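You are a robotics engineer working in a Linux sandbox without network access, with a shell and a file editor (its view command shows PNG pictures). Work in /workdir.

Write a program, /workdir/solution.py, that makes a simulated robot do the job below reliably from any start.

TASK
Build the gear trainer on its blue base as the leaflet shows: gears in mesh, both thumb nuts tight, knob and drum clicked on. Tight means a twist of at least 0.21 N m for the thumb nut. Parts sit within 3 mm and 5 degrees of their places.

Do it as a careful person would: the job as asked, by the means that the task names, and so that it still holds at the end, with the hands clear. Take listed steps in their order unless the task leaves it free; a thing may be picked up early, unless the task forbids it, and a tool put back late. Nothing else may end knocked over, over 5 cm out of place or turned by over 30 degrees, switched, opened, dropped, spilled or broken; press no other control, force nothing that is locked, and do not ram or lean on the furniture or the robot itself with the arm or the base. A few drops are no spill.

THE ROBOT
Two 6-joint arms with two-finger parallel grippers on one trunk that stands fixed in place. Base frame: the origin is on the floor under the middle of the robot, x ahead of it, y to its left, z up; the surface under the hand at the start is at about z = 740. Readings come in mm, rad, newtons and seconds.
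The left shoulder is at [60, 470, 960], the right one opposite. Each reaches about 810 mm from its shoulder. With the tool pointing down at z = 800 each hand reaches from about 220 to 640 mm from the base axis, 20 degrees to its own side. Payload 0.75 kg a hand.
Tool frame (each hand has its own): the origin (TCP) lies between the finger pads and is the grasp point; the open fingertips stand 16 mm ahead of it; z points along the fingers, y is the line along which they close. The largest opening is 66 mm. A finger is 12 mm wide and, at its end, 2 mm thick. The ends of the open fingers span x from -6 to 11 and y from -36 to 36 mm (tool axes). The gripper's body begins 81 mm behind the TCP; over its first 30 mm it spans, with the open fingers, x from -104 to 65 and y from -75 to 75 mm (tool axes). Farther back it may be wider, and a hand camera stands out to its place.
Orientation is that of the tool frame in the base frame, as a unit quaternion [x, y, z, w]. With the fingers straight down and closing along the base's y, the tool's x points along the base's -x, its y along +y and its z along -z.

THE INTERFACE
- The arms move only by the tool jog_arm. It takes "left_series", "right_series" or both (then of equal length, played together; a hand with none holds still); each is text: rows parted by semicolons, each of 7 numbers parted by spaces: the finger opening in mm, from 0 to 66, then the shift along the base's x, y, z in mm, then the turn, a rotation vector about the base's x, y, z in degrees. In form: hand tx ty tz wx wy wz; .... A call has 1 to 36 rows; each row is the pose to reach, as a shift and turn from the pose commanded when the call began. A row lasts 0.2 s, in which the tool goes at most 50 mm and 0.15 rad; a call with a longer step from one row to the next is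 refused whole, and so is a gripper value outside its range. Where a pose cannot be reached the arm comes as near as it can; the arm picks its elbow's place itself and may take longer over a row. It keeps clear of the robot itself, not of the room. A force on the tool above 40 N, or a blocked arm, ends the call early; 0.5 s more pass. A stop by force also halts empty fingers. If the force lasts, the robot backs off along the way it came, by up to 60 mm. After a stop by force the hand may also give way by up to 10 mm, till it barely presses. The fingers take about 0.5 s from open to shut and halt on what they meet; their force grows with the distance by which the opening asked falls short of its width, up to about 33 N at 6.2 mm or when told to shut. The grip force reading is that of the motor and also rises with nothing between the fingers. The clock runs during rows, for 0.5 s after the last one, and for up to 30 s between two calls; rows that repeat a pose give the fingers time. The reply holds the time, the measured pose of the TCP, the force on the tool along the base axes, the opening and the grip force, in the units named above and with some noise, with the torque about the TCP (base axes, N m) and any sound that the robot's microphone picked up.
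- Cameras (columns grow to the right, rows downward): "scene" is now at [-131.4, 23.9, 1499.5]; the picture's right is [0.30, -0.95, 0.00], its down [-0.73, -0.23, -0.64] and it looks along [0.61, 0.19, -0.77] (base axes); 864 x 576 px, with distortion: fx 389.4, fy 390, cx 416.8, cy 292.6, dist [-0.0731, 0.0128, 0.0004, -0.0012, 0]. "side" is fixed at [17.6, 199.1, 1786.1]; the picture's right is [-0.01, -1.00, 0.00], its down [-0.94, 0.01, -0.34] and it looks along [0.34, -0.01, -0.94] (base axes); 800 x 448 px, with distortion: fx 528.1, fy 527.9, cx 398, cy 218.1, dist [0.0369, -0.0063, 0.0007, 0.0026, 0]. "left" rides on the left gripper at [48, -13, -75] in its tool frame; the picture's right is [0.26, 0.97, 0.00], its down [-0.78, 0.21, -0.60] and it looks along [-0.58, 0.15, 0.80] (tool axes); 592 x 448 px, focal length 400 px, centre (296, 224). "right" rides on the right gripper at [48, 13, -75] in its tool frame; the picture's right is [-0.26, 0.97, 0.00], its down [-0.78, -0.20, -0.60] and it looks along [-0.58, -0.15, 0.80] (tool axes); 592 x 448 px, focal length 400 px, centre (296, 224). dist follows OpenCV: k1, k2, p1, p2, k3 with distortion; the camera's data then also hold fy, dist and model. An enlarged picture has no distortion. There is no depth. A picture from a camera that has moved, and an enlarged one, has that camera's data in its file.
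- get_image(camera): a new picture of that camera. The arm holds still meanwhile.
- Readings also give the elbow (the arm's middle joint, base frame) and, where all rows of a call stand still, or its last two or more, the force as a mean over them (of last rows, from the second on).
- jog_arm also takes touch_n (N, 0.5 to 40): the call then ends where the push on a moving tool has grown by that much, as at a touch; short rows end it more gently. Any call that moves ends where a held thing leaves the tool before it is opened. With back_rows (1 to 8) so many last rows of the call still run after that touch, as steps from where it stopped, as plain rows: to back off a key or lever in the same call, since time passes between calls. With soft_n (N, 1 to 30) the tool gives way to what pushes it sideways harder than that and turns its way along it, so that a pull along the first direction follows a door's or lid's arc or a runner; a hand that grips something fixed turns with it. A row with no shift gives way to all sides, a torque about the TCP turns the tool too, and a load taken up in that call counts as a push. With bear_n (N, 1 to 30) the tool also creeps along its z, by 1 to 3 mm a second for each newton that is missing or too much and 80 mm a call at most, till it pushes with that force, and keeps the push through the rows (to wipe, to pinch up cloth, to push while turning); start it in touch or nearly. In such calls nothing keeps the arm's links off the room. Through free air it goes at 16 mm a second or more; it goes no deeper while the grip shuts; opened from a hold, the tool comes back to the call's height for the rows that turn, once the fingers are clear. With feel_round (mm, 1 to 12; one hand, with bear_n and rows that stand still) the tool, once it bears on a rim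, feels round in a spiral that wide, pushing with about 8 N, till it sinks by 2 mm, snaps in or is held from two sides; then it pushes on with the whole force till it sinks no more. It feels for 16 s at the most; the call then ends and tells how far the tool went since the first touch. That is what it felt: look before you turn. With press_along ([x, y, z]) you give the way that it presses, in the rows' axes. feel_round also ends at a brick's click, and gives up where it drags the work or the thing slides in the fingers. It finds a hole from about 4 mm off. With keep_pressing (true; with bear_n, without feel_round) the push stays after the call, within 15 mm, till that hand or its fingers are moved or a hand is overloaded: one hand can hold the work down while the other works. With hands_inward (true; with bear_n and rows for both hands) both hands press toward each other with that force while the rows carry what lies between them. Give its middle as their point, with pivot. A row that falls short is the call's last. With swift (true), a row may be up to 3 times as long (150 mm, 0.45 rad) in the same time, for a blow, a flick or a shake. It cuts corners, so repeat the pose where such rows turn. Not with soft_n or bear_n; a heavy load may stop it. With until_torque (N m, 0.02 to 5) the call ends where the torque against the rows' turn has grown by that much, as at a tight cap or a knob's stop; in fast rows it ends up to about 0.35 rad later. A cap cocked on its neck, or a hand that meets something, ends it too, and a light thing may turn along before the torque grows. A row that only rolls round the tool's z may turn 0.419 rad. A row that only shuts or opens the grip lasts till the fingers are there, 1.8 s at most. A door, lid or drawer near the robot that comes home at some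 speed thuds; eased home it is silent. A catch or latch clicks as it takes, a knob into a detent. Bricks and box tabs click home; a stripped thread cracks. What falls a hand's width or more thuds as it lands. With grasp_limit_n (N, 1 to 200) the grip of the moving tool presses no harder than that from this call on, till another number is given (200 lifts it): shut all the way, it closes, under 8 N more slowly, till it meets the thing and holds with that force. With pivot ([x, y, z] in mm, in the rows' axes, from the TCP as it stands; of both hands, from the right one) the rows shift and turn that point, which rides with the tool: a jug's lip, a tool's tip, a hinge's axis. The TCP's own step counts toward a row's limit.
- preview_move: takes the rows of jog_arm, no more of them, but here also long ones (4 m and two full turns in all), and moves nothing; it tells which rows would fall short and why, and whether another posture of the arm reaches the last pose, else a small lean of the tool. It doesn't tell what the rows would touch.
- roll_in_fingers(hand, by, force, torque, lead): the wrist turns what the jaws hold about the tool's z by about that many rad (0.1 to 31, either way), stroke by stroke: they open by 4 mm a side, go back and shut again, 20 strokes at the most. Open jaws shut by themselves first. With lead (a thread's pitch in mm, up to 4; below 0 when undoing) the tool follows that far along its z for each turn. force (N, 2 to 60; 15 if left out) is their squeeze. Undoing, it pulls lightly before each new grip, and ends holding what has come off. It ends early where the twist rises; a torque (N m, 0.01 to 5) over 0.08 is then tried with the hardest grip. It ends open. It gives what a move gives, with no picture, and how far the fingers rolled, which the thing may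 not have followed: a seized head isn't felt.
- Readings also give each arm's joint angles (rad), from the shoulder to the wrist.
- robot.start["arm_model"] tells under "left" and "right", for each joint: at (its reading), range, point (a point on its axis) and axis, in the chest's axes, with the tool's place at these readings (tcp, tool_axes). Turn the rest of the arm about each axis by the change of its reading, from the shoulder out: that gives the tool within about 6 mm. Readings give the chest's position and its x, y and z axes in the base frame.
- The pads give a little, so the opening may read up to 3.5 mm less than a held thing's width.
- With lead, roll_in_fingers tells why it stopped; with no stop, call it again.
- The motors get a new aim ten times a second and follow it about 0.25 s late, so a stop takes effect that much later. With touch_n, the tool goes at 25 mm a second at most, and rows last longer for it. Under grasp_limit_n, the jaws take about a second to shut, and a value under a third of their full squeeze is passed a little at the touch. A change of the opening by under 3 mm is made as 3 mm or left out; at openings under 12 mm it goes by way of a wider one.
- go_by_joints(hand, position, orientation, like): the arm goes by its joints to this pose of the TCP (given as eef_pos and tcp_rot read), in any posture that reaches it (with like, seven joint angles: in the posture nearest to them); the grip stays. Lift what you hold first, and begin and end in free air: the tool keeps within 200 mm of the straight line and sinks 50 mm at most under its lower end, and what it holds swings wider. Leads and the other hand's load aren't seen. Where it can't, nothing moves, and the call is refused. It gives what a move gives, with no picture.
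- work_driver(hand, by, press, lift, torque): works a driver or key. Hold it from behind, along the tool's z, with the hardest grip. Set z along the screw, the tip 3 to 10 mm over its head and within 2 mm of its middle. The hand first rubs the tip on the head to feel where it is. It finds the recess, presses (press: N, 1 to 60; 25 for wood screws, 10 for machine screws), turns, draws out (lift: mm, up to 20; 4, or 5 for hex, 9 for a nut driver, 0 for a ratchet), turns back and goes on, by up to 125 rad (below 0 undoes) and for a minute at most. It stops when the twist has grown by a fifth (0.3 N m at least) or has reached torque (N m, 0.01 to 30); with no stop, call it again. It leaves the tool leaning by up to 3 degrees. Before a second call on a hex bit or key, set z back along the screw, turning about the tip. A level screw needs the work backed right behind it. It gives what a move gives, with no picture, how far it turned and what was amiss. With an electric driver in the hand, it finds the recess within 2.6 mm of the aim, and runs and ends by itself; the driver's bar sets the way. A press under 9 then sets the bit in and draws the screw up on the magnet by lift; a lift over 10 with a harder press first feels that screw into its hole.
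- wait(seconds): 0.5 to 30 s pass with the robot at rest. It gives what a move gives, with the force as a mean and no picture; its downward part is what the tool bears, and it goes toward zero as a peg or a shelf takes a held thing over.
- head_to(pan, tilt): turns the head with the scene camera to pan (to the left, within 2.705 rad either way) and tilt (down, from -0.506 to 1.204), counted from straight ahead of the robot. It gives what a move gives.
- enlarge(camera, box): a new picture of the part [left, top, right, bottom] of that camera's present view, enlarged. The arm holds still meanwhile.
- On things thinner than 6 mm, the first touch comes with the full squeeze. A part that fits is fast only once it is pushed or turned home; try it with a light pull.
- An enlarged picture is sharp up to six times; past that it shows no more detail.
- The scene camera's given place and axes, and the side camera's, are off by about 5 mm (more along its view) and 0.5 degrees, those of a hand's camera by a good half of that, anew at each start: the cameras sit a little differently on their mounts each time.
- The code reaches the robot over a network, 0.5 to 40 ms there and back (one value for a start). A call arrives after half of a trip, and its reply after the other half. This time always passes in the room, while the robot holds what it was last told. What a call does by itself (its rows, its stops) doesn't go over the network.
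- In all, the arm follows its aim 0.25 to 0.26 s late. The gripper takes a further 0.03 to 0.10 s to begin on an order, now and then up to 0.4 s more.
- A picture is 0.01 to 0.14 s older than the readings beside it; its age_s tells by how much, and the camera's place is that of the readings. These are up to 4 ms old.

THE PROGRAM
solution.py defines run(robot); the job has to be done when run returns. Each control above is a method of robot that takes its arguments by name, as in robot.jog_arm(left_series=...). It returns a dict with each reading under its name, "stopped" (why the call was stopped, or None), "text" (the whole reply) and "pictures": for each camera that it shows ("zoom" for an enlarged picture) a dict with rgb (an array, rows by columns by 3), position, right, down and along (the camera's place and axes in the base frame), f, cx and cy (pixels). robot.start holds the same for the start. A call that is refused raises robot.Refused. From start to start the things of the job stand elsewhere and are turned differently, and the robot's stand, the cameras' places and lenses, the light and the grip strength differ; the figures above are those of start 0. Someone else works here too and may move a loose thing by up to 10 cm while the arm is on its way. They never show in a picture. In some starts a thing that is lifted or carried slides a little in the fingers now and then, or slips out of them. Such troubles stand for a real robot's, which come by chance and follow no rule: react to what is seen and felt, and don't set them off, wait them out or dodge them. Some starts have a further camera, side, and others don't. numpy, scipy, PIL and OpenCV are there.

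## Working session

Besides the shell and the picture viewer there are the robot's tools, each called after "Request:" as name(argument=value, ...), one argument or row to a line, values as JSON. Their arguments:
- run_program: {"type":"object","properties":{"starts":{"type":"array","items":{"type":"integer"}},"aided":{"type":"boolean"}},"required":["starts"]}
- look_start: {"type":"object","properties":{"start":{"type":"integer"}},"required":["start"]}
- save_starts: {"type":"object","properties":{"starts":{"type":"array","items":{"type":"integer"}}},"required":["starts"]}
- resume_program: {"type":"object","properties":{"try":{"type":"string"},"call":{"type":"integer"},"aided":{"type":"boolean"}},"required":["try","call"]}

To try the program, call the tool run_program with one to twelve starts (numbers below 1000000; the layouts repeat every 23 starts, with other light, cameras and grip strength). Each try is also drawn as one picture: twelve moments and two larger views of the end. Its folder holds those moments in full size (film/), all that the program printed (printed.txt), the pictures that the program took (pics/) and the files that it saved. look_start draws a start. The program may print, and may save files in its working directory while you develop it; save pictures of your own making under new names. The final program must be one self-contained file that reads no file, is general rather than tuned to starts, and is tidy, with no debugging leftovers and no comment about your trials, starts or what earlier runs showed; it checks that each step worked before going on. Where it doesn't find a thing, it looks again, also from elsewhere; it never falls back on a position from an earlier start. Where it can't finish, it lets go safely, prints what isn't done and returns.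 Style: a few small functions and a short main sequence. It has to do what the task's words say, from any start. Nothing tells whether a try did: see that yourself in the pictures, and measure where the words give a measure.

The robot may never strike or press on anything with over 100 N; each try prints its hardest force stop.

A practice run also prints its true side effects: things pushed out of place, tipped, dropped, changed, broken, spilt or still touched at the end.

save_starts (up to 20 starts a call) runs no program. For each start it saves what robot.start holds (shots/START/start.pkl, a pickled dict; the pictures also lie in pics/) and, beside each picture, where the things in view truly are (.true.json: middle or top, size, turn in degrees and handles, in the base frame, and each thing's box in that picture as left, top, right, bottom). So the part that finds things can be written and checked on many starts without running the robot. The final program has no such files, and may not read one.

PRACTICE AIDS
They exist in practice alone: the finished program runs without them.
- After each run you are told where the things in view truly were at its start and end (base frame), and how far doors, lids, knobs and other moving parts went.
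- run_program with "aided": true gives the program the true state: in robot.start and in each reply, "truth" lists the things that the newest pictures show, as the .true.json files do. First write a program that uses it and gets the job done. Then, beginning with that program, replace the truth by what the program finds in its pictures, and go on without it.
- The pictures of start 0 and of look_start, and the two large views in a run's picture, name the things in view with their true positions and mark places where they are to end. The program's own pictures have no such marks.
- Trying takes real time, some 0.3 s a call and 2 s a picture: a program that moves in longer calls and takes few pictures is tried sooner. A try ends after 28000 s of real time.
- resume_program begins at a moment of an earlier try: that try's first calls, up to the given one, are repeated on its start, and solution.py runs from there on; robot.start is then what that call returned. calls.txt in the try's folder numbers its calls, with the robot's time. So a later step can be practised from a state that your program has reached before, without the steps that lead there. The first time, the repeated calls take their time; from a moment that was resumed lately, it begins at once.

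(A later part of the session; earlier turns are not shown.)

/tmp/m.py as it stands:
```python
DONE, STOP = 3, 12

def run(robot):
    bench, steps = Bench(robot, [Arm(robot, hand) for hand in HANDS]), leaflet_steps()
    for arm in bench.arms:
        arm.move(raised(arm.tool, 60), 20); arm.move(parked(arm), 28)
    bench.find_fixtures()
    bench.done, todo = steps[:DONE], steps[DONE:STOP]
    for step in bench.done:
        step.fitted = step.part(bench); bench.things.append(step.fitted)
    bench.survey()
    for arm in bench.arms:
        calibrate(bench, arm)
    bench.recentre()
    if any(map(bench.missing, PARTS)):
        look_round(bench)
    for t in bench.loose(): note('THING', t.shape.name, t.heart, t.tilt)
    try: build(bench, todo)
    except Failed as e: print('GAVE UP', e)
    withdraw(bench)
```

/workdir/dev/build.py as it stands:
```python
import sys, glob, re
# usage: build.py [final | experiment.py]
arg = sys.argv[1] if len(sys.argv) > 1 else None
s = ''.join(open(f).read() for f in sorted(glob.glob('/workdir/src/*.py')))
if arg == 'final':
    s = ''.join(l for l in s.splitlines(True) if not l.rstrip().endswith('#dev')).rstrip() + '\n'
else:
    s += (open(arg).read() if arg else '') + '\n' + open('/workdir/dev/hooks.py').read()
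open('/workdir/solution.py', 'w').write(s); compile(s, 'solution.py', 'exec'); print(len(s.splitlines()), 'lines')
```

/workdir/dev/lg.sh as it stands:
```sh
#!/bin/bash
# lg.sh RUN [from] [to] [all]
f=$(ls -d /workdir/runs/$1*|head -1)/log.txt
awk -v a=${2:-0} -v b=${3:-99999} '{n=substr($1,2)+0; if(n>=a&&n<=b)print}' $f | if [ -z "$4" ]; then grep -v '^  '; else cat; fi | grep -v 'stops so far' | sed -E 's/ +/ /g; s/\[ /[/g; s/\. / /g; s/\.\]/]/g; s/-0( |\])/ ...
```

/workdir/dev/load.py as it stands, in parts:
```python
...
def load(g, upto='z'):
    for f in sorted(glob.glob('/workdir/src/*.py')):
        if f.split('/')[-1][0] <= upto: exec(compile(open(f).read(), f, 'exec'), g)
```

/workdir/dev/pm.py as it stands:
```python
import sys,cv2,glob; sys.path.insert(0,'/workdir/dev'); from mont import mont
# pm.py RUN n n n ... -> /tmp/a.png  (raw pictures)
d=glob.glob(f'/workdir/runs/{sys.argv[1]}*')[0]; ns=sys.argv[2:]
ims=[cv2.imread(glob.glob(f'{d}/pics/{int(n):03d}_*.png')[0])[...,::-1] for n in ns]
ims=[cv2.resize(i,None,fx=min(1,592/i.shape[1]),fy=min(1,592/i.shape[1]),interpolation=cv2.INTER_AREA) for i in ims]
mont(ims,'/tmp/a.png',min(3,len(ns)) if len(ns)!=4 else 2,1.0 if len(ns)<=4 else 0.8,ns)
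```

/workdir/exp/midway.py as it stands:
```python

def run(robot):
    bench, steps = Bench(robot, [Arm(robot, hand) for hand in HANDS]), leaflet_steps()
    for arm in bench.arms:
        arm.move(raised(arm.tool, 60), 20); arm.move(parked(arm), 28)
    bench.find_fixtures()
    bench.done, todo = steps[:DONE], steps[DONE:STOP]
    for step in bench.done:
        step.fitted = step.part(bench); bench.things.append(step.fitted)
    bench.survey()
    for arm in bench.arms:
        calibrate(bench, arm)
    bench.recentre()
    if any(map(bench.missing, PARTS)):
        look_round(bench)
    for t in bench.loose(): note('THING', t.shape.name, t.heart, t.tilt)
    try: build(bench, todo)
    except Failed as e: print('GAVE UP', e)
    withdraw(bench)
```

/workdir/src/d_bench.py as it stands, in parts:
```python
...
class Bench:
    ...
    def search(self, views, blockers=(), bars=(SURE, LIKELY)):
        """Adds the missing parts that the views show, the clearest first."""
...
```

Request:
resume_program(
  try="047_start68",
  call=115,
)

```text
start 68: the program ran to its end; ended at 935 s after 323 calls; force stops 0; side effects: none; picture: runs/048_start68/film.png
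truly, at the start (base frame, mm): brass bush middle [350.0, 284.0, 748.0], turned 14.0 degrees; brass bush middle [308.0, 173.0, 748.0], turned -76.0 degrees; brass bush middle [287.0, 249.0, 748.0], turned 47.0 degrees; brass bush middle [363.0, 122.0, 748.0], turned 66.0 degrees; brass bush middle [597.0, 107.0, 748.0], turned -83.0 degrees; brass bush middle [573.0, 15.0, 748.0], turned -62.0 degrees; red gear shaft middle [430.0, 122.0, 782.0], turned -33.0 degrees; white gear shaft middle [649.0, 249.0, 772.0], turned -62.0 degrees; green gear shaft middle [459.0, 346.0, 782.0], turned 147.0 degrees; bearing bridge middle [334.0, -67.0, 745.0], turned -69.0 degrees; spacer pillar middle [584.0, -199.0, 762.0], turned 99.0 degrees; spacer pillar middle [387.0, -270.0, 762.0], turned 30.0 degrees; thumb nut middle [359.0, -320.0, 747.0], turned -56.0 degrees; thumb nut middle [497.0, -346.0, 747.0], turned 134.0 degrees; hand knob middle [379.0, -407.0, 748.0], turned 180.0 degrees; output drum middle [598.0, -309.0, 748.0], turned -53.0 degrees
truly, at the end (base frame, mm): brass bush middle [497.0, -38.0, 757.0], turned -160.0 degrees; brass bush middle [497.0, 58.0, 757.0], turned 24.0 degrees; brass bush middle [497.0, 10.0, 811.0], turned -173.0 degrees; brass bush middle [497.0, 10.0, 757.0], turned 116.0 degrees; brass bush middle [498.0, 58.0, 811.0], turned -92.0 degrees; brass bush middle [498.0, -38.0, 811.0], turned 33.0 degrees; red gear shaft middle [497.0, 58.0, 792.0], turned -33.0 degrees; white gear shaft middle [497.0, 10.0, 786.0], turned -54.0 degrees; green gear shaft middle [497.0, -38.0, 792.0], turned -92.0 degrees; bearing bridge middle [497.0, 10.0, 806.0], turned 90.0 degrees; spacer pillar middle [497.0, -94.0, 780.0], turned 115.0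 degrees; spacer pillar middle [497.0, 114.0, 780.0], turned 65.0 degrees; thumb nut middle [359.0, -320.0, 747.0], turned -56.0 degrees; thumb nut middle [497.0, -346.0, 747.0], turned 134.0 degrees; hand knob middle [379.0, -407.0, 748.0], turned 180.0 degrees; output drum middle [598.0, -309.0, 748.0], turned -53.0 degrees
```

```bash
cd /workdir && grep -E "WAIT|LEG|gripped|TROUBLE|THING|DIG|TEXT" runs/048_start68/log.txt | cut -c1-220; (echo "DONE, STOP = 5, 8"; cat exp/midway.py) > /tmp/m.py; python dev/build.py /tmp/m.py
```

```text
c35 t350 THING bush [551.1 -52.4 746.1] 179.88
c35 t350 THING bush [282.  246.6 750.9] 0.13
c35 t350 THING bush [592.9 104.3 750.9] 0.20
c35 t350 THING knob [ 373.5 -410.   748.6] 0.16
c35 t350 THING red gear [426.3 119.3 762.1] 0.21
c35 t350 THING drum [ 593.3 -312.4  748.6] 0.18
c35 t350 THING green gear [454.7 343.1 778.4] 0.36
c35 t350 THING pillar [ 381.8 -272.6  761.4] 0.24
c35 t350 THING pillar [ 580.2 -202.4  761.4] 0.22
c35 t350 THING thumb nut [ 353.4 -322.3  746.6] 0.00
c35 t350 THING bridge [329.3 -70.  749.8] 0.58
c35 t350 THING thumb nut [ 492.4 -349.6  746.7] 0.08
c35 t350 THING white gear [641.3 246.3 766.6] 35.43
c35 t350 LEG white gear 0 [641.3 246.3 766.6] tilt 35.43 left 7.10 last lean 19.88 slack 18
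c47 t380 gripped white gear gap 11.20 force 32.40 in tool [-45.4   0.4  48.2] planned [-45.4  -0.   46.1]
c60 t398 LEG red gear 48.00 [426.3 119.3 762.1] tilt 0.21 left 0.56 last lean -15.00 slack 18
c68 t416 gripped red gear gap 18.70 force 33.10 in tool [13.5  0.2 50.1] planned [14.7  0.  50.8]
c79 t430 WAIT bush [551.1 -52.4 746.1] right 62.47 [ 297.1 -172.8  757. ]
c90 t468 gripped bush gap 16.60 force 33.00 in tool [ 1.9 -0.3 13.2] planned [ 2.4 -0.  11.8]
c100 t486 LEG green gear -48.00 [454.7 343.1 778.4] tilt 0.36 left 3.67 last lean 35.20 slack 18
c110 t509 gripped green gear gap 11.20 force 33.20 in tool [-38.7  -0.2  69.8] planned [-38.7  -0.   70.8]
c124 t532 LEG pillar 104.00 [ 381.8 -272.6  761.4] tilt 0.24 right 10.13 [342.3   7.1 740. ] lean -5.08 slack 18
c134 t560 gripped pillar gap 18.70 force 32.70 in tool [ 7.   0.1 41.3] planned [ 6.3  0.  41.5]
c144 t575 LEG pillar 104.00 [342.3   7.1 761.5] tilt 0.00 left 0.06 last lean -5.00 slack 18
c155 t602 gripped pillar gap 18.40 force 33.30 in tool [ 7.4  0.6 41.3] planned [ 6.3  0.  41.5]
c173 t628 LEG pillar -104.00 [ 580.2 -202.4  761.4] tilt 0.22 right 0.27 last lean -10.21 slack 18
c184 t654 gripped pillar gap 18.70 force 33.10 in tool [ 8.6 -0.7 41.7] planned [ 9.2 -0.  41.4]
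c201 t680 LEG bridge 0 [329.3 -70.  749.8] tilt 0.58 right 3.56 last lean 29.87 slack 18
c209 t696 gripped bridge gap 35.30 force 32.40 in tool [-1.6 -0.2 17.6] planned [-1.6 -0.  18.5]
c226 t725 LEG bush 0 [282.  246.6 750.9] tilt 0.13 left 2.33 last lean 24.98 slack 18
c236 t758 gripped bush gap 24.80 force 33.20 in tool [-5.3 -0.4 25.7] planned [-4.4 -0.  26.2]
c252 t784 LEG bush 48.00 [592.9 104.3 750.9] tilt 0.20 left 2.33 last lean -20.13 slack 18
c261 t811 gripped bush gap 24.50 force 33.00 in tool [10.4  0.4 27.3] planned [ 9.8 -0.  26.6]
c276 t832 LEG bush -48.00 [ 297.1 -172.8  746.1] tilt 180.00 right 26.09 [ 566.7 -409.1  753. ] lean 45.00 slack 18
c286 t863 gripped bush gap 24.80 force 33.20 in tool [ 9.3 -0.4  6.5] planned [ 9.6 -0.   5.5]
c296 t882 LEG bush -48.00 [ 566.7 -398.2  753. ] tilt 90.00 right 7.34 last lean -40.00 slack 18
c305 t903 gripped bush gap 24.50 force 32.80 in tool [-10.1  -0.9  23. ] planned [-9.5  0.  22.8]
2073 lines
```

Request:
resume_program(
  try="047_start179",
  call=182,
)

```text
start 179: the program ran to its end; ended at 431 s after 17 calls; force stops 0; side effects: none; picture: runs/049_start179/film.png
truly, at the start (base frame, mm): brass bush middle [441.0, 46.0, 748.0], turned 123.0 degrees; brass bush middle [474.0, 145.0, 748.0], turned 176.0 degrees; brass bush middle [374.0, 147.0, 748.0], turned 155.0 degrees; brass bush middle [328.0, -132.0, 748.0], turned 52.0 degrees; brass bush middle [445.0, 232.0, 748.0], turned -14.0 degrees; brass bush middle [338.0, -238.0, 748.0], turned -168.0 degrees; red gear shaft middle [620.0, -48.0, 782.0], turned 70.0 degrees; white gear shaft middle [706.0, 98.0, 772.0], turned 140.0 degrees; green gear shaft middle [529.0, 244.0, 782.0], turned -177.0 degrees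; bearing bridge middle [424.0, -138.0, 745.0], turned 92.0 degrees; spacer pillar middle [545.0, -351.0, 762.0], turned 3.0 degrees; spacer pillar middle [594.0, -427.0, 762.0], turned -130.0 degrees; thumb nut middle [615.0, -302.0, 747.0], turned 88.0 degrees; thumb nut middle [386.0, -442.0, 747.0], turned -111.0 degrees; hand knob middle [345.0, -334.0, 748.0], turned -135.0 degrees; output drum middle [472.0, -368.0, 748.0], turned 116.0 degrees
truly, at the end (base frame, mm): brass bush middle [547.0, -188.0, 757.0], turned 89.0 degrees; brass bush middle [474.0, 145.0, 748.0], turned 176.0 degrees; brass bush middle [374.0, 147.0, 748.0], turned 155.0 degrees; brass bush middle [547.0, -140.0, 757.0], turned 55.0 degrees; brass bush middle [445.0, 230.0, 748.0], turned -15.0 degrees; brass bush middle [547.0, -92.0, 757.0], turned -111.0 degrees; red gear shaft middle [548.0, -92.0, 792.0], turned 99.0 degrees; white gear shaft middle [547.0, -140.0, 786.0], turned 174.0 degrees; green gear shaft middle [510.0, 309.0, 749.0], turned 22.0 degrees; bearing bridge middle [424.0, -138.0, 745.0], turned 92.0 degrees; spacer pillar middle [545.0, -351.0, 762.0], turned 3.0 degrees; spacer pillar middle [594.0, -427.0, 762.0], turned -130.0 degrees; thumb nut middle [615.0, -302.0, 747.0], turned 88.0 degrees; thumb nut middle [386.0, -442.0, 747.0], turned -111.0 degrees; hand knob middle [345.0, -334.0, 748.0], turned -135.0 degrees; output drum middle [472.0, -368.0, 748.0], turned 116.0 degrees
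CRASH
```

```bash
cd /workdir && tail -30 runs/049_start179/log.txt | cut -c1-220
```

```text
  c1 t418 move left free miss [-1.9  0.7 -0.6 -0.1 -0.   0. ] q [ 6.2  5.4 -6.4 -1.8  0.5  6.2] hd [ 0 -1 -1  0  1  1] F [ 0.5  0.  -5.2] gap 65.70 
  c2 t420 move left free miss [ 2.1 -0.9 -1.4 -0.1  0.2  0. ] q [ -4.4 -10.4   4.   -1.2   2.1  -4.1] hd [ 1  1  1 -1 -1 -1] F [0.2 0.4 3.8] gap 65.70 
  c3 t422 move right free miss [-1.  -0.5  0.7 -0.   0.  -0.1] q [ 3.   2.9  0.   0.1 -3.   0.9] hd [ 0 -1 -1  0  1  1] F [ 0.1 -0.5 -6.2] gap 66.10 
  c4 t423 move right free miss [-0.3  0.1 -0.8  0.3  0.1 -0. ] q [ 4.3 -1.7 -1.3 -5.6 -0.2  5.5] hd [ 1  1  1 -1 -1  1] F [ 0.1 -0.7  3.6] gap 66.10 
c17 t430 CRASH Traceback (most recent call last):
  File "solution.py", line 2061, in run
    try: _run(Counting(robot))
         ~~~~^^^^^^^^^^^^^^^^^
  File "solution.py", line 1997, in run
    bench.find_fixtures()
    ~~~~~~~~~~~~~~~~~~~^^
  File "solution.py", line 721, in find_fixtures
    raise Failed("the blue base isn't to be seen")
<run_path>.Failed: the blue base isn't to be seen

c17 t430 END real 369.44 cpu 3.57
```

```bash
cd /workdir && ls runs/049_start179/pics | grep png | tr '\n' ' '; python dev/pm.py 049_start179 $(ls runs/049_start179/pics | grep png | grep -v ^000 | cut -d_ -f1 | head -6)
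```

```text
214_zoom.png 219_scene.png 220_zoom.png 221_zoom.png 223_scene.png 224_zoom.png 225_zoom.png 227_scene.png 229_scene.png 230_zoom.png 231_zoom.png 
```

View /tmp/a.png

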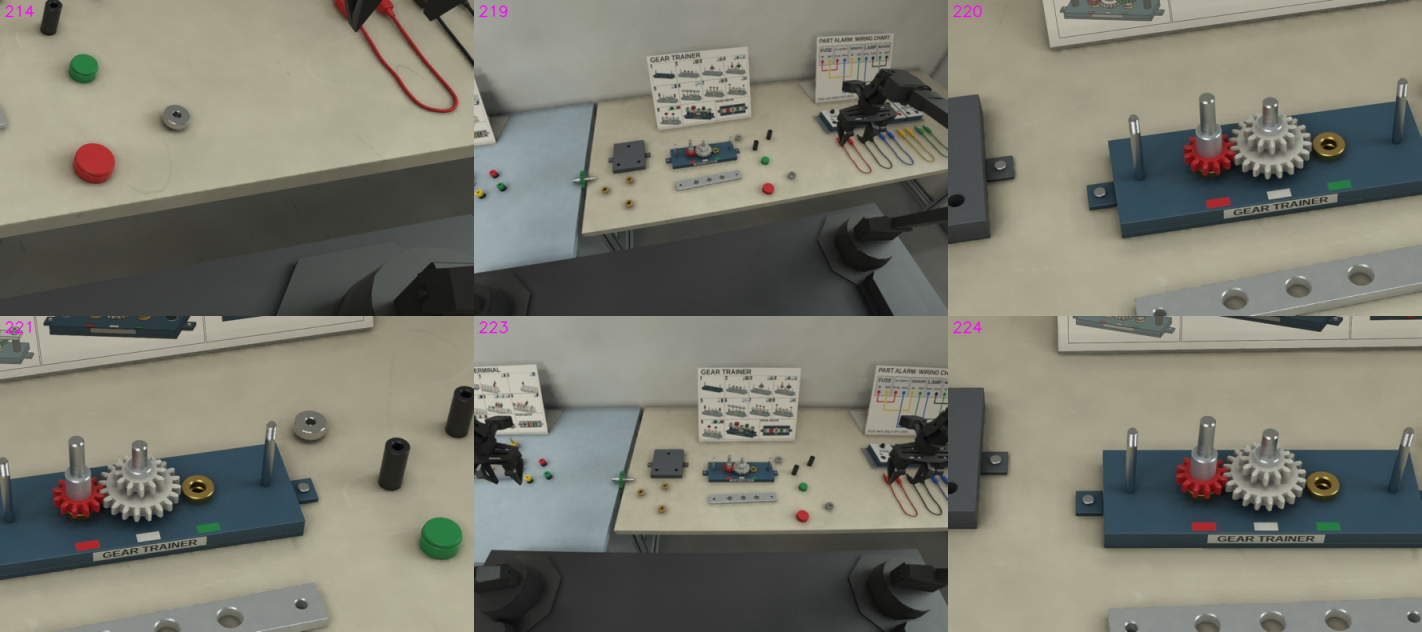

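```bash
cd /workdir && cat >> exp/midway.py <<'E'

_blobs = blobs
def blobs(view, colour, known=()):
    found = list(_blobs(view, colour, known))
    if colour == "blue":
        found += [((a[0] + b[0]) / 2, a[1], 60) for k, a in enumerate(found) for b in found[:k] if norm(a[0] - b[0]) < 80]
    return found
E
(echo "DONE, STOP = 5, 7"; cat exp/midway.py) > /tmp/m.py; python dev/build.py /tmp/m.py
```

```text
2080 lines
```

Request:
resume_program(
  try="047_start179",
  call=182,
)

```text
start 179: the program ran to its end; ended at 675 s after 116 calls; force stops 0; side effects: none; picture: runs/050_start179/film.png
truly, at the start (base frame, mm): brass bush middle [441.0, 46.0, 748.0], turned 123.0 degrees; brass bush middle [474.0, 145.0, 748.0], turned 176.0 degrees; brass bush middle [374.0, 147.0, 748.0], turned 155.0 degrees; brass bush middle [328.0, -132.0, 748.0], turned 52.0 degrees; brass bush middle [445.0, 232.0, 748.0], turned -14.0 degrees; brass bush middle [338.0, -238.0, 748.0], turned -168.0 degrees; red gear shaft middle [620.0, -48.0, 782.0], turned 70.0 degrees; white gear shaft middle [706.0, 98.0, 772.0], turned 140.0 degrees; green gear shaft middle [529.0, 244.0, 782.0], turned -177.0 degrees; bearing bridge middle [424.0, -138.0, 745.0], turned 92.0 degrees; spacer pillar middle [545.0, -351.0, 762.0], turned 3.0 degrees; spacer pillar middle [594.0, -427.0, 762.0], turned -130.0 degrees; thumb nut middle [615.0, -302.0, 747.0], turned 88.0 degrees; thumb nut middle [386.0, -442.0, 747.0], turned -111.0 degrees; hand knob middle [345.0, -334.0, 748.0], turned -135.0 degrees; output drum middle [472.0, -368.0, 748.0], turned 116.0 degrees
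truly, at the end (base frame, mm): brass bush middle [547.0, -188.0, 757.0], turned 89.0 degrees; brass bush middle [474.0, 145.0, 748.0], turned 176.0 degrees; brass bush middle [374.0, 147.0, 748.0], turned 155.0 degrees; brass bush middle [445.0, 230.0, 748.0], turned -15.0 degrees; red gear shaft middle [548.0, -92.0, 792.0], turned 100.0 degrees; white gear shaft middle [547.0, -140.0, 786.0], turned 171.0 degrees; green gear shaft middle [548.0, -188.0, 792.0], turned 7.0 degrees; bearing bridge middle [424.0, -138.0, 745.0], turned 92.0 degrees; spacer pillar middle [547.0, -36.0, 780.0], turned -106.0 degrees; spacer pillar middle [594.0, -427.0, 762.0], turned -130.0 degrees; thumb nut middle [615.0, -302.0, 747.0], turned 88.0 degrees; thumb nut middle [386.0, -442.0, 747.0], turned -111.0 degrees; hand knob middle [345.0, -334.0, 748.0], turned -135.0 degrees; output drum middle [472.0, -368.0, 748.0], turned 116.0 degrees; red lead middle [409.0, -740.0, 743.0]; red plug middle [510.0, -717.0, 747.0], turned -90.0 degrees
```

```bash
cd /workdir && grep -E "WAIT|LEG|gripped|TROUBLE|THING|DIG|TEXT|sight .* green" runs/050_start179/log.txt | cut -c1-220
```

```text
c36 t511 THING bush [384.6 147.2 750.9] 0.05
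c36 t511 THING bush [455.9 230.2 750.9] 0.10
c36 t511 THING bush [485.  145.2 750.9] 0.21
c36 t511 THING knob [ 355.9 -332.8  748.5] 0.09
c36 t511 THING drum [ 483.2 -367.4  748.6] 0.04
c36 t511 THING pillar [ 605.2 -427.8  761.4] 0.17
c36 t511 THING pillar [ 556.5 -351.4  761.4] 0.28
c36 t511 THING thumb nut [ 396.3 -441.3  746.6] 0.06
c36 t511 THING bridge [ 434.2 -137.2  750. ] 0.33
c36 t511 THING thumb nut [ 626.3 -301.7  746.6] 0.14
c36 t511 THING green gear [521.3 312.9 748.3] 94.49
c36 t511 LEG green gear -48.00 [521.3 312.9 748.3] tilt 94.49 left 16.84 [452.6  70.9 744.7] lean -14.49 slack 18
c41 t532 sight left green gear span 20 rough 0.25 score 0.53 n 243 tilt 93.69 off [-3.2  1.1 -0.4 -0.7 -2.2 -0.3] [ov013 n41]
c43 t535 sight left green gear span 8.36 rough 0.38 score 0.55 n 169 tilt 94.61 off [-0.2 -0.9  0.3  0.8  0.3 -0.1] [ov014 n43]
c47 t540 gripped green gear gap 11.00 force 32.80 in tool [-68.7   0.   23.4] planned [-69.2  -0.   25. ]
c57 t555 LEG green gear -48.00 [452.6  40.3 768.7] tilt 52.00 right 1.99 last lean 37.00 slack 18
c62 t574 sight right green gear span 20 rough 0.37 score 0.65 n 211 tilt 53.29 off [ 3.7 -0.9  0.5  1.3 -0.6  0.7] [ov019 n62]
c64 t577 sight right green gear span 8.69 rough 0.57 score 0.68 n 214 tilt 53.32 off [-0.3  0.1  0.4  0.   0.  -0.1] [ov020 n64]
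c67 t582 gripped green gear gap 11.00 force 33.00 in tool [21.9 -0.3 81.4] planned [22.7  0.  80.7]
c80 t603 sight right green gear span 12.85 rough 0.54 score 0.68 n 179 tilt 0.70 off [0.2 0.2 0.4 0.2 0.7 0.7] [ov026 n80]
c80 t603 LEG pillar 104.00 [ 556.5 -351.4  761.4] tilt 0.28 right 3.19 last lean 29.74 slack 18
c91 t623 gripped pillar gap 18.60 force 33.30 in tool [-12.8  -0.2  38.2] planned [-13.1  -0.   38.4]
```

```bash
cd /workdir && ls runs | cut -d_ -f1 | uniq -c | tr '\n' ' '; df -h . | tail -1; python - <<'E'
import glob,re,pickle,numpy as np
np.set_printoptions(precision=0,suppress=True)
for f in sorted(glob.glob('/workdir/runs/*/log.txt')):
    L=[l for l in open(f) if ' LEG ' in l or 'TROUBLE' in l or ' WAIT ' in l]
    cks=sorted(glob.glob(f.replace('log.txt','ck*.pkl')))
    if not cks: continue
    try: th=pickle.load(open(cks[0],'rb'))[2]
    except Exception: continue
    base=th[0][1][:3,3]
    def heart(l):
        return np.array(re.search(r'\[(.*?)\]',l)[1].split(),float)
    for k,l in enumerate(L):
        m=re.search(r"TROUBLE the (.*) (isn't where it was|has moved)",l)
        if m and k and 'TROUBLE' not in L[k-1]:
            a=heart(L[k-1]); n=[x for x in L[k+1:] if re.search(r'(LEG|WAIT) '+m[1],x)]
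            if n:
                b=min((heart(x) for x in n),key=lambda h:np.linalg.norm(h-a))
                print(f.split('/')[-2],m[1],m[2][:5],(a-base),'->',(b-base),'d %.0f'%np.linalg.norm((a-b)[:2]),'x %.0f'%b[0])
E
```

```text
      1 002       1 003       1 004       1 005       1 006       1 007       1 008       3 009       2 010       1 011      12 012       1 013       2 014       1 015       1 016       3 017       1 018       6 019       1 020       6 021       2 022       6 023      10 024      10 025       1 026       1 027      12 028       1 029      12 030      12 031      12 032       1 033      12 034       2 035       1 036       1 037      10 038      11 039       1 040       1 041       1 042      12 043       1 044       1 045      12 046      12 047       1 048       1 049       1 050 /dev/vda        252G   16G   66G  19% /
017_start0 bush isn't [-192.  191.   11.] -> [-193.  215.   13.] d 24 x 259
017_start3 thumb nut isn't [-46.   7.  32.] -> [-46.   8.  32.] d 0 x 405
017_start3 thumb nut isn't [-46.   8.  32.] -> [-46.   8.  32.] d 0 x 404
017_start3 thumb nut isn't [-46.   8.  32.] -> [-46.   8.  32.] d 1 x 405
017_start3 thumb nut isn't [-46.   8.  32.] -> [-45.   8.  32.] d 1 x 406
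019_start1 red gear isn't [-134.  241.   21.] -> [-131.  245.   22.] d 6 x 309
019_start4 knob isn't [ 148. -140.    8.] -> [ 86. -70.   8.] d 93 x 543
021_start1 white gear isn't [-133.  276.   30.] -> [-71. 351.  27.] d 98 x 369
021_start10 bush isn't [-105.  243.   11.] -> [-147.  256.   11.] d 44 x 305
023_start11 bush isn't [-90. 119.  11.] -> [-180.  157.   11.] d 98 x 300
023_start11 white gear isn't [147. 321.  28.] -> [161. 296.  26.] d 28 x 640
023_start11 white gear isn't [122. 273.  25.] -> [156. 276.  27.] d 35 x 636
023_start11 white gear isn't [156. 276.  27.] -> [161. 296.  26.] d 20 x 640
023_start25 bush isn't [-89. -98.  11.] -> [-142. -117.   11.] d 56 x 316
023_start30 thumb nut isn't [ -77. -340.    7.] -> [ -24. -325.    7.] d 55 x 482
024_start23 bush isn't [138. 222.  11.] -> [142. 163.  11.] d 58 x 585
024_start27 bush isn't [ 82. -47.  11.] -> [97.  2. 11.] d 51 x 537
024_start29 white gear isn't [127.  43.  30.] -> [108. -23.  31.] d 69 x 563
024_start34 bush isn't [-89. 119.  11.] -> [-96. 137.  11.] d 19 x 395
025_start46 white gear isn't [-111.  140.   29.] -> [-116.  244.   27.] d 104 x 330
025_start46 pillar isn't [ -23. -219.   21.] -> [  37. -262.   21.] d 74 x 484
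025_start46 pillar isn't [ -18. -129.   28.] -> [ -72. -111.   28.] d 57 x 375
025_start46 pillar isn't [ -72. -111.   28.] -> [-12. 152.  34.] d 269 x 434
025_start46 pillar isn't [-12. 152.  34.] -> [ 47. 211.  32.] d 84 x 494
025_start46 pillar has m [ 64. 212.  32.] -> [ 48. 211.  32.] d 16 x 494
025_start50 bush isn't [-184.  397.   11.] -> [-190.  336.   11.] d 61 x 253
025_start55 bush isn't [-107.  246.   11.] -> [-139.  305.   11.] d 68 x 349
028_start69 bush isn't [138. 222.  11.] -> [148. 162.  11.] d 61 x 600
028_start72 white gear isn't [129.  53.  29.] -> [168.  49.  31.] d 40 x 623
028_start75 bush isn't [ 59. 169.  11.] -> [ -7. 178.  11.] d 67 x 423
028_start76 white gear isn't [-120.  151.   29.] -> [-72. 210.  28.] d 76 x 428
028_start76 green gear has m [-41. 259.  38.] -> [-33. 275.  38.] d 18 x 467
028_start77 knob isn't [ 192. -228.    9.] -> [ 155. -151.    9.] d 85 x 616
030_start101 green gear isn't [-148.  385.   38.] -> [-194.  443.   37.] d 73 x 293
030_start101 green gear isn't [-194.  443.   37.] -> [-194.  443.   37.] d 0 x 293
030_start101 green gear isn't [-194.  443.   37.] -> [-194.  443.   37.] d 0 x 293
030_start101 green gear isn't [-194.  443.   37.] -> [-194.  443.   37.] d 0 x 293
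030_start101 green gear isn't [-194.  443.   37.] -> [-194.  443.   37.] d 0 x 293
030_start96 bush isn't [-95.  42.  11.] -> [-136.  -22.   11.] d 76 x 316
030_start98 white gear isn't [127.  43.  30.] -> [131.  -9.  29.] d 52 x 584
030_start99 thumb nut isn't [ -71. -226.    7.] -> [ -71. -226.    7.] d 0 x 423
030_start99 thumb nut isn't [-273.  270.   15.] -> [-273.  270.   15.] d 0 x 221
030_start99 thumb nut isn't [-274.  237.   15.] -> [-273.  270.   15.] d 33 x 221
030_start99 thumb nut isn't [166. 434.  12.] -> [154. 429.  14.] d 12 x 648
030_start99 thumb nut isn't [-134.  446.   15.] -> [-134.  444.   15.] d 1 x 360
030_start99 thumb nut isn't [-273.  270.   15.] -> [-134.  444.   15.] d 222 x 360
030_start99 thumb nut isn't [-134.  444.   15.] -> [154. 429.  14.] d 289 x 648
031_start119 bush isn't [-89. 128.  11.] -> [-120.   78.   11.] d 59 x 312
031_start120 bush isn't [-160. -167.   11.] -> [-148. -228.   11.] d 62 x 354
031_start121 bush isn't [119. 385.  11.] -> [ 61. 169.  11.] d 224 x 513
031_start124 bush isn't [-127. -187.   11.] -> [-193. -221.   11.] d 74 x 310
031_start125 bush isn't [-10. 397.  11.] -> [-97. 363.  11.] d 94 x 341
031_start126 green gear isn't [-49. 307.  39.] -> [-106.  270.   29.] d 68 x 391
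032_start139 knob has m [ -10. -325.    9.] -> [  -7. -326.   11.] d 3 x 439
032_start140 white gear isn't [138. 121.  30.] -> [102.  81.  31.] d 53 x 556
032_start142 green gear isn't [ -1. 372.  28.] -> [-85. 364.  31.] d 85 x 368
032_start144 bush has m [-156.   72.   11.] -> [-152.   72.    6.] d 5 x 304
032_start144 knob has m [  58. -284.   13.] -> [  57. -281.   10.] d 3 x 513
032_start147 bush isn't [-108.  245.   11.] -> [-52. 229.  11.] d 59 x 448
034_start161 bush isn't [-101.  -45.   11.] -> [-84.   8.  11.] d 55 x 358
034_start161 red gear isn't [-102.  247.   20.] -> [-102.  247.   20.] d 0 x 340
034_start161 red gear isn't [-102.  247.   20.] -> [-102.  247.   20.] d 0 x 340
034_start161 red gear isn't [-102.  247.   20.] -> [-102.  247.   20.] d 0 x 340
034_start161 red gear isn't [-102.  247.   20.] -> [-102.  247.   20.] d 0 x 340
034_start161 red gear isn't [-102.  247.   20.] -> [-102.  247.   20.] d 0 x 339
034_start161 red gear isn't [-102.  247.   20.] -> [-102.  247.   20.] d 0 x 340
034_start161 red gear isn't [-102.  247.   20.] -> [-102.  247.   20.] d 0 x 340
034_start161 red gear isn't [-102.  247.   20.] -> [-102.  247.   20.] d 0 x 340
034_start161 red gear isn't [-102.  247.   20.] -> [-102.  247.   20.] d 0 x 340
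034_start164 white gear isn't [109.  59.  28.] -> [110.  59.  29.] d 1 x 535
034_start165 green gear isn't [-60. 180.  29.] -> [-117.  135.   32.] d 73 x 323
034_start167 green gear isn't [139. 138.  39.] -> [146. 139.  28.] d 7 x 592
034_start169 thumb nut has m [ 140. -118.    6.] -> [ 139. -117.    7.] d 0 x 580
034_start169 thumb nut has m [ 139. -117.    7.] -> [ 144. -119.    7.] d 4 x 584
034_start170 red gear isn't [ -5. 194.  20.] -> [ -5. 194.  20.] d 0 x 490
034_start170 red gear isn't [ -5. 194.  20.] -> [ -5. 194.  20.] d 0 x 490
036_start162 bush isn't [-165.  356.   11.] -> [-185.  404.   11.] d 52 x 269
037_start161 red gear isn't [-148. -226.   21.] -> [-137. -236.   21.] d 15 x 305
038_start187 bush isn't [170. 196.  11.] -> [154. 295.  11.] d 100 x 598
038_start187 pillar isn't [ 80. 425.  10.] -> [  59. -387.   21.] d 813 x 503
038_start191 bridge isn't [-158.  -33.   10.] -> [-139. -119.   10.] d 88 x 349
041_start41 green gear isn't [-149.  181.   29.] -> [-46. 200.  29.] d 105 x 501
043_start38 bush isn't [-189.  348.   11.] -> [-226.  261.   11.] d 94 x 182
043_start40 green gear isn't [137. 341.  39.] -> [216. 324.  30.] d 80 x 715
043_start44 bush has m [-105. -135.   13.] -> [ -99. -140.   14.] d 8 x 400
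046_start133 green gear isn't [-151.  179.   29.] -> [-84. 195.  30.] d 69 x 473
046_start49 white gear isn't [129.  53.  30.] -> [154.  78.  30.] d 36 x 603
046_start49 red gear isn't [-65. 183.  24.] -> [-12. 147.  21.] d 64 x 437
046_start51 bush isn't [152. 396.  11.] -> [141. 322.  11.] d 75 x 640
046_start54 bush isn't [-137.  151.   11.] -> [-126.  222.   11.] d 72 x 318
046_start57 bush has m [-89. 120.  11.] -> [-89.  70.  13.] d 50 x 407
046_start61 green gear isn't [94. 30. 28.] -> [118. -32.  28.] d 66 x 518
```

```bash
cd /workdir && python dev/build.py && rm -rf old/src_051 && cp -r src old/src_051 && cat dev/tr.sh
```

```text
2053 lines
#!/bin/bash
# tr.sh RUNPREFIX : troubles per start
for d in /workdir/runs/$1*; do r=$(basename $d); echo "== $r"; /workdir/dev/lg.sh $r | grep -E "TROUBLE|NOT HOME|WAIT|FAST|TEXT|CRASH|look round" | grep -vE "torque grew|snap|left the tool" | cut -c1-150 | head -${2:-14}; done
```

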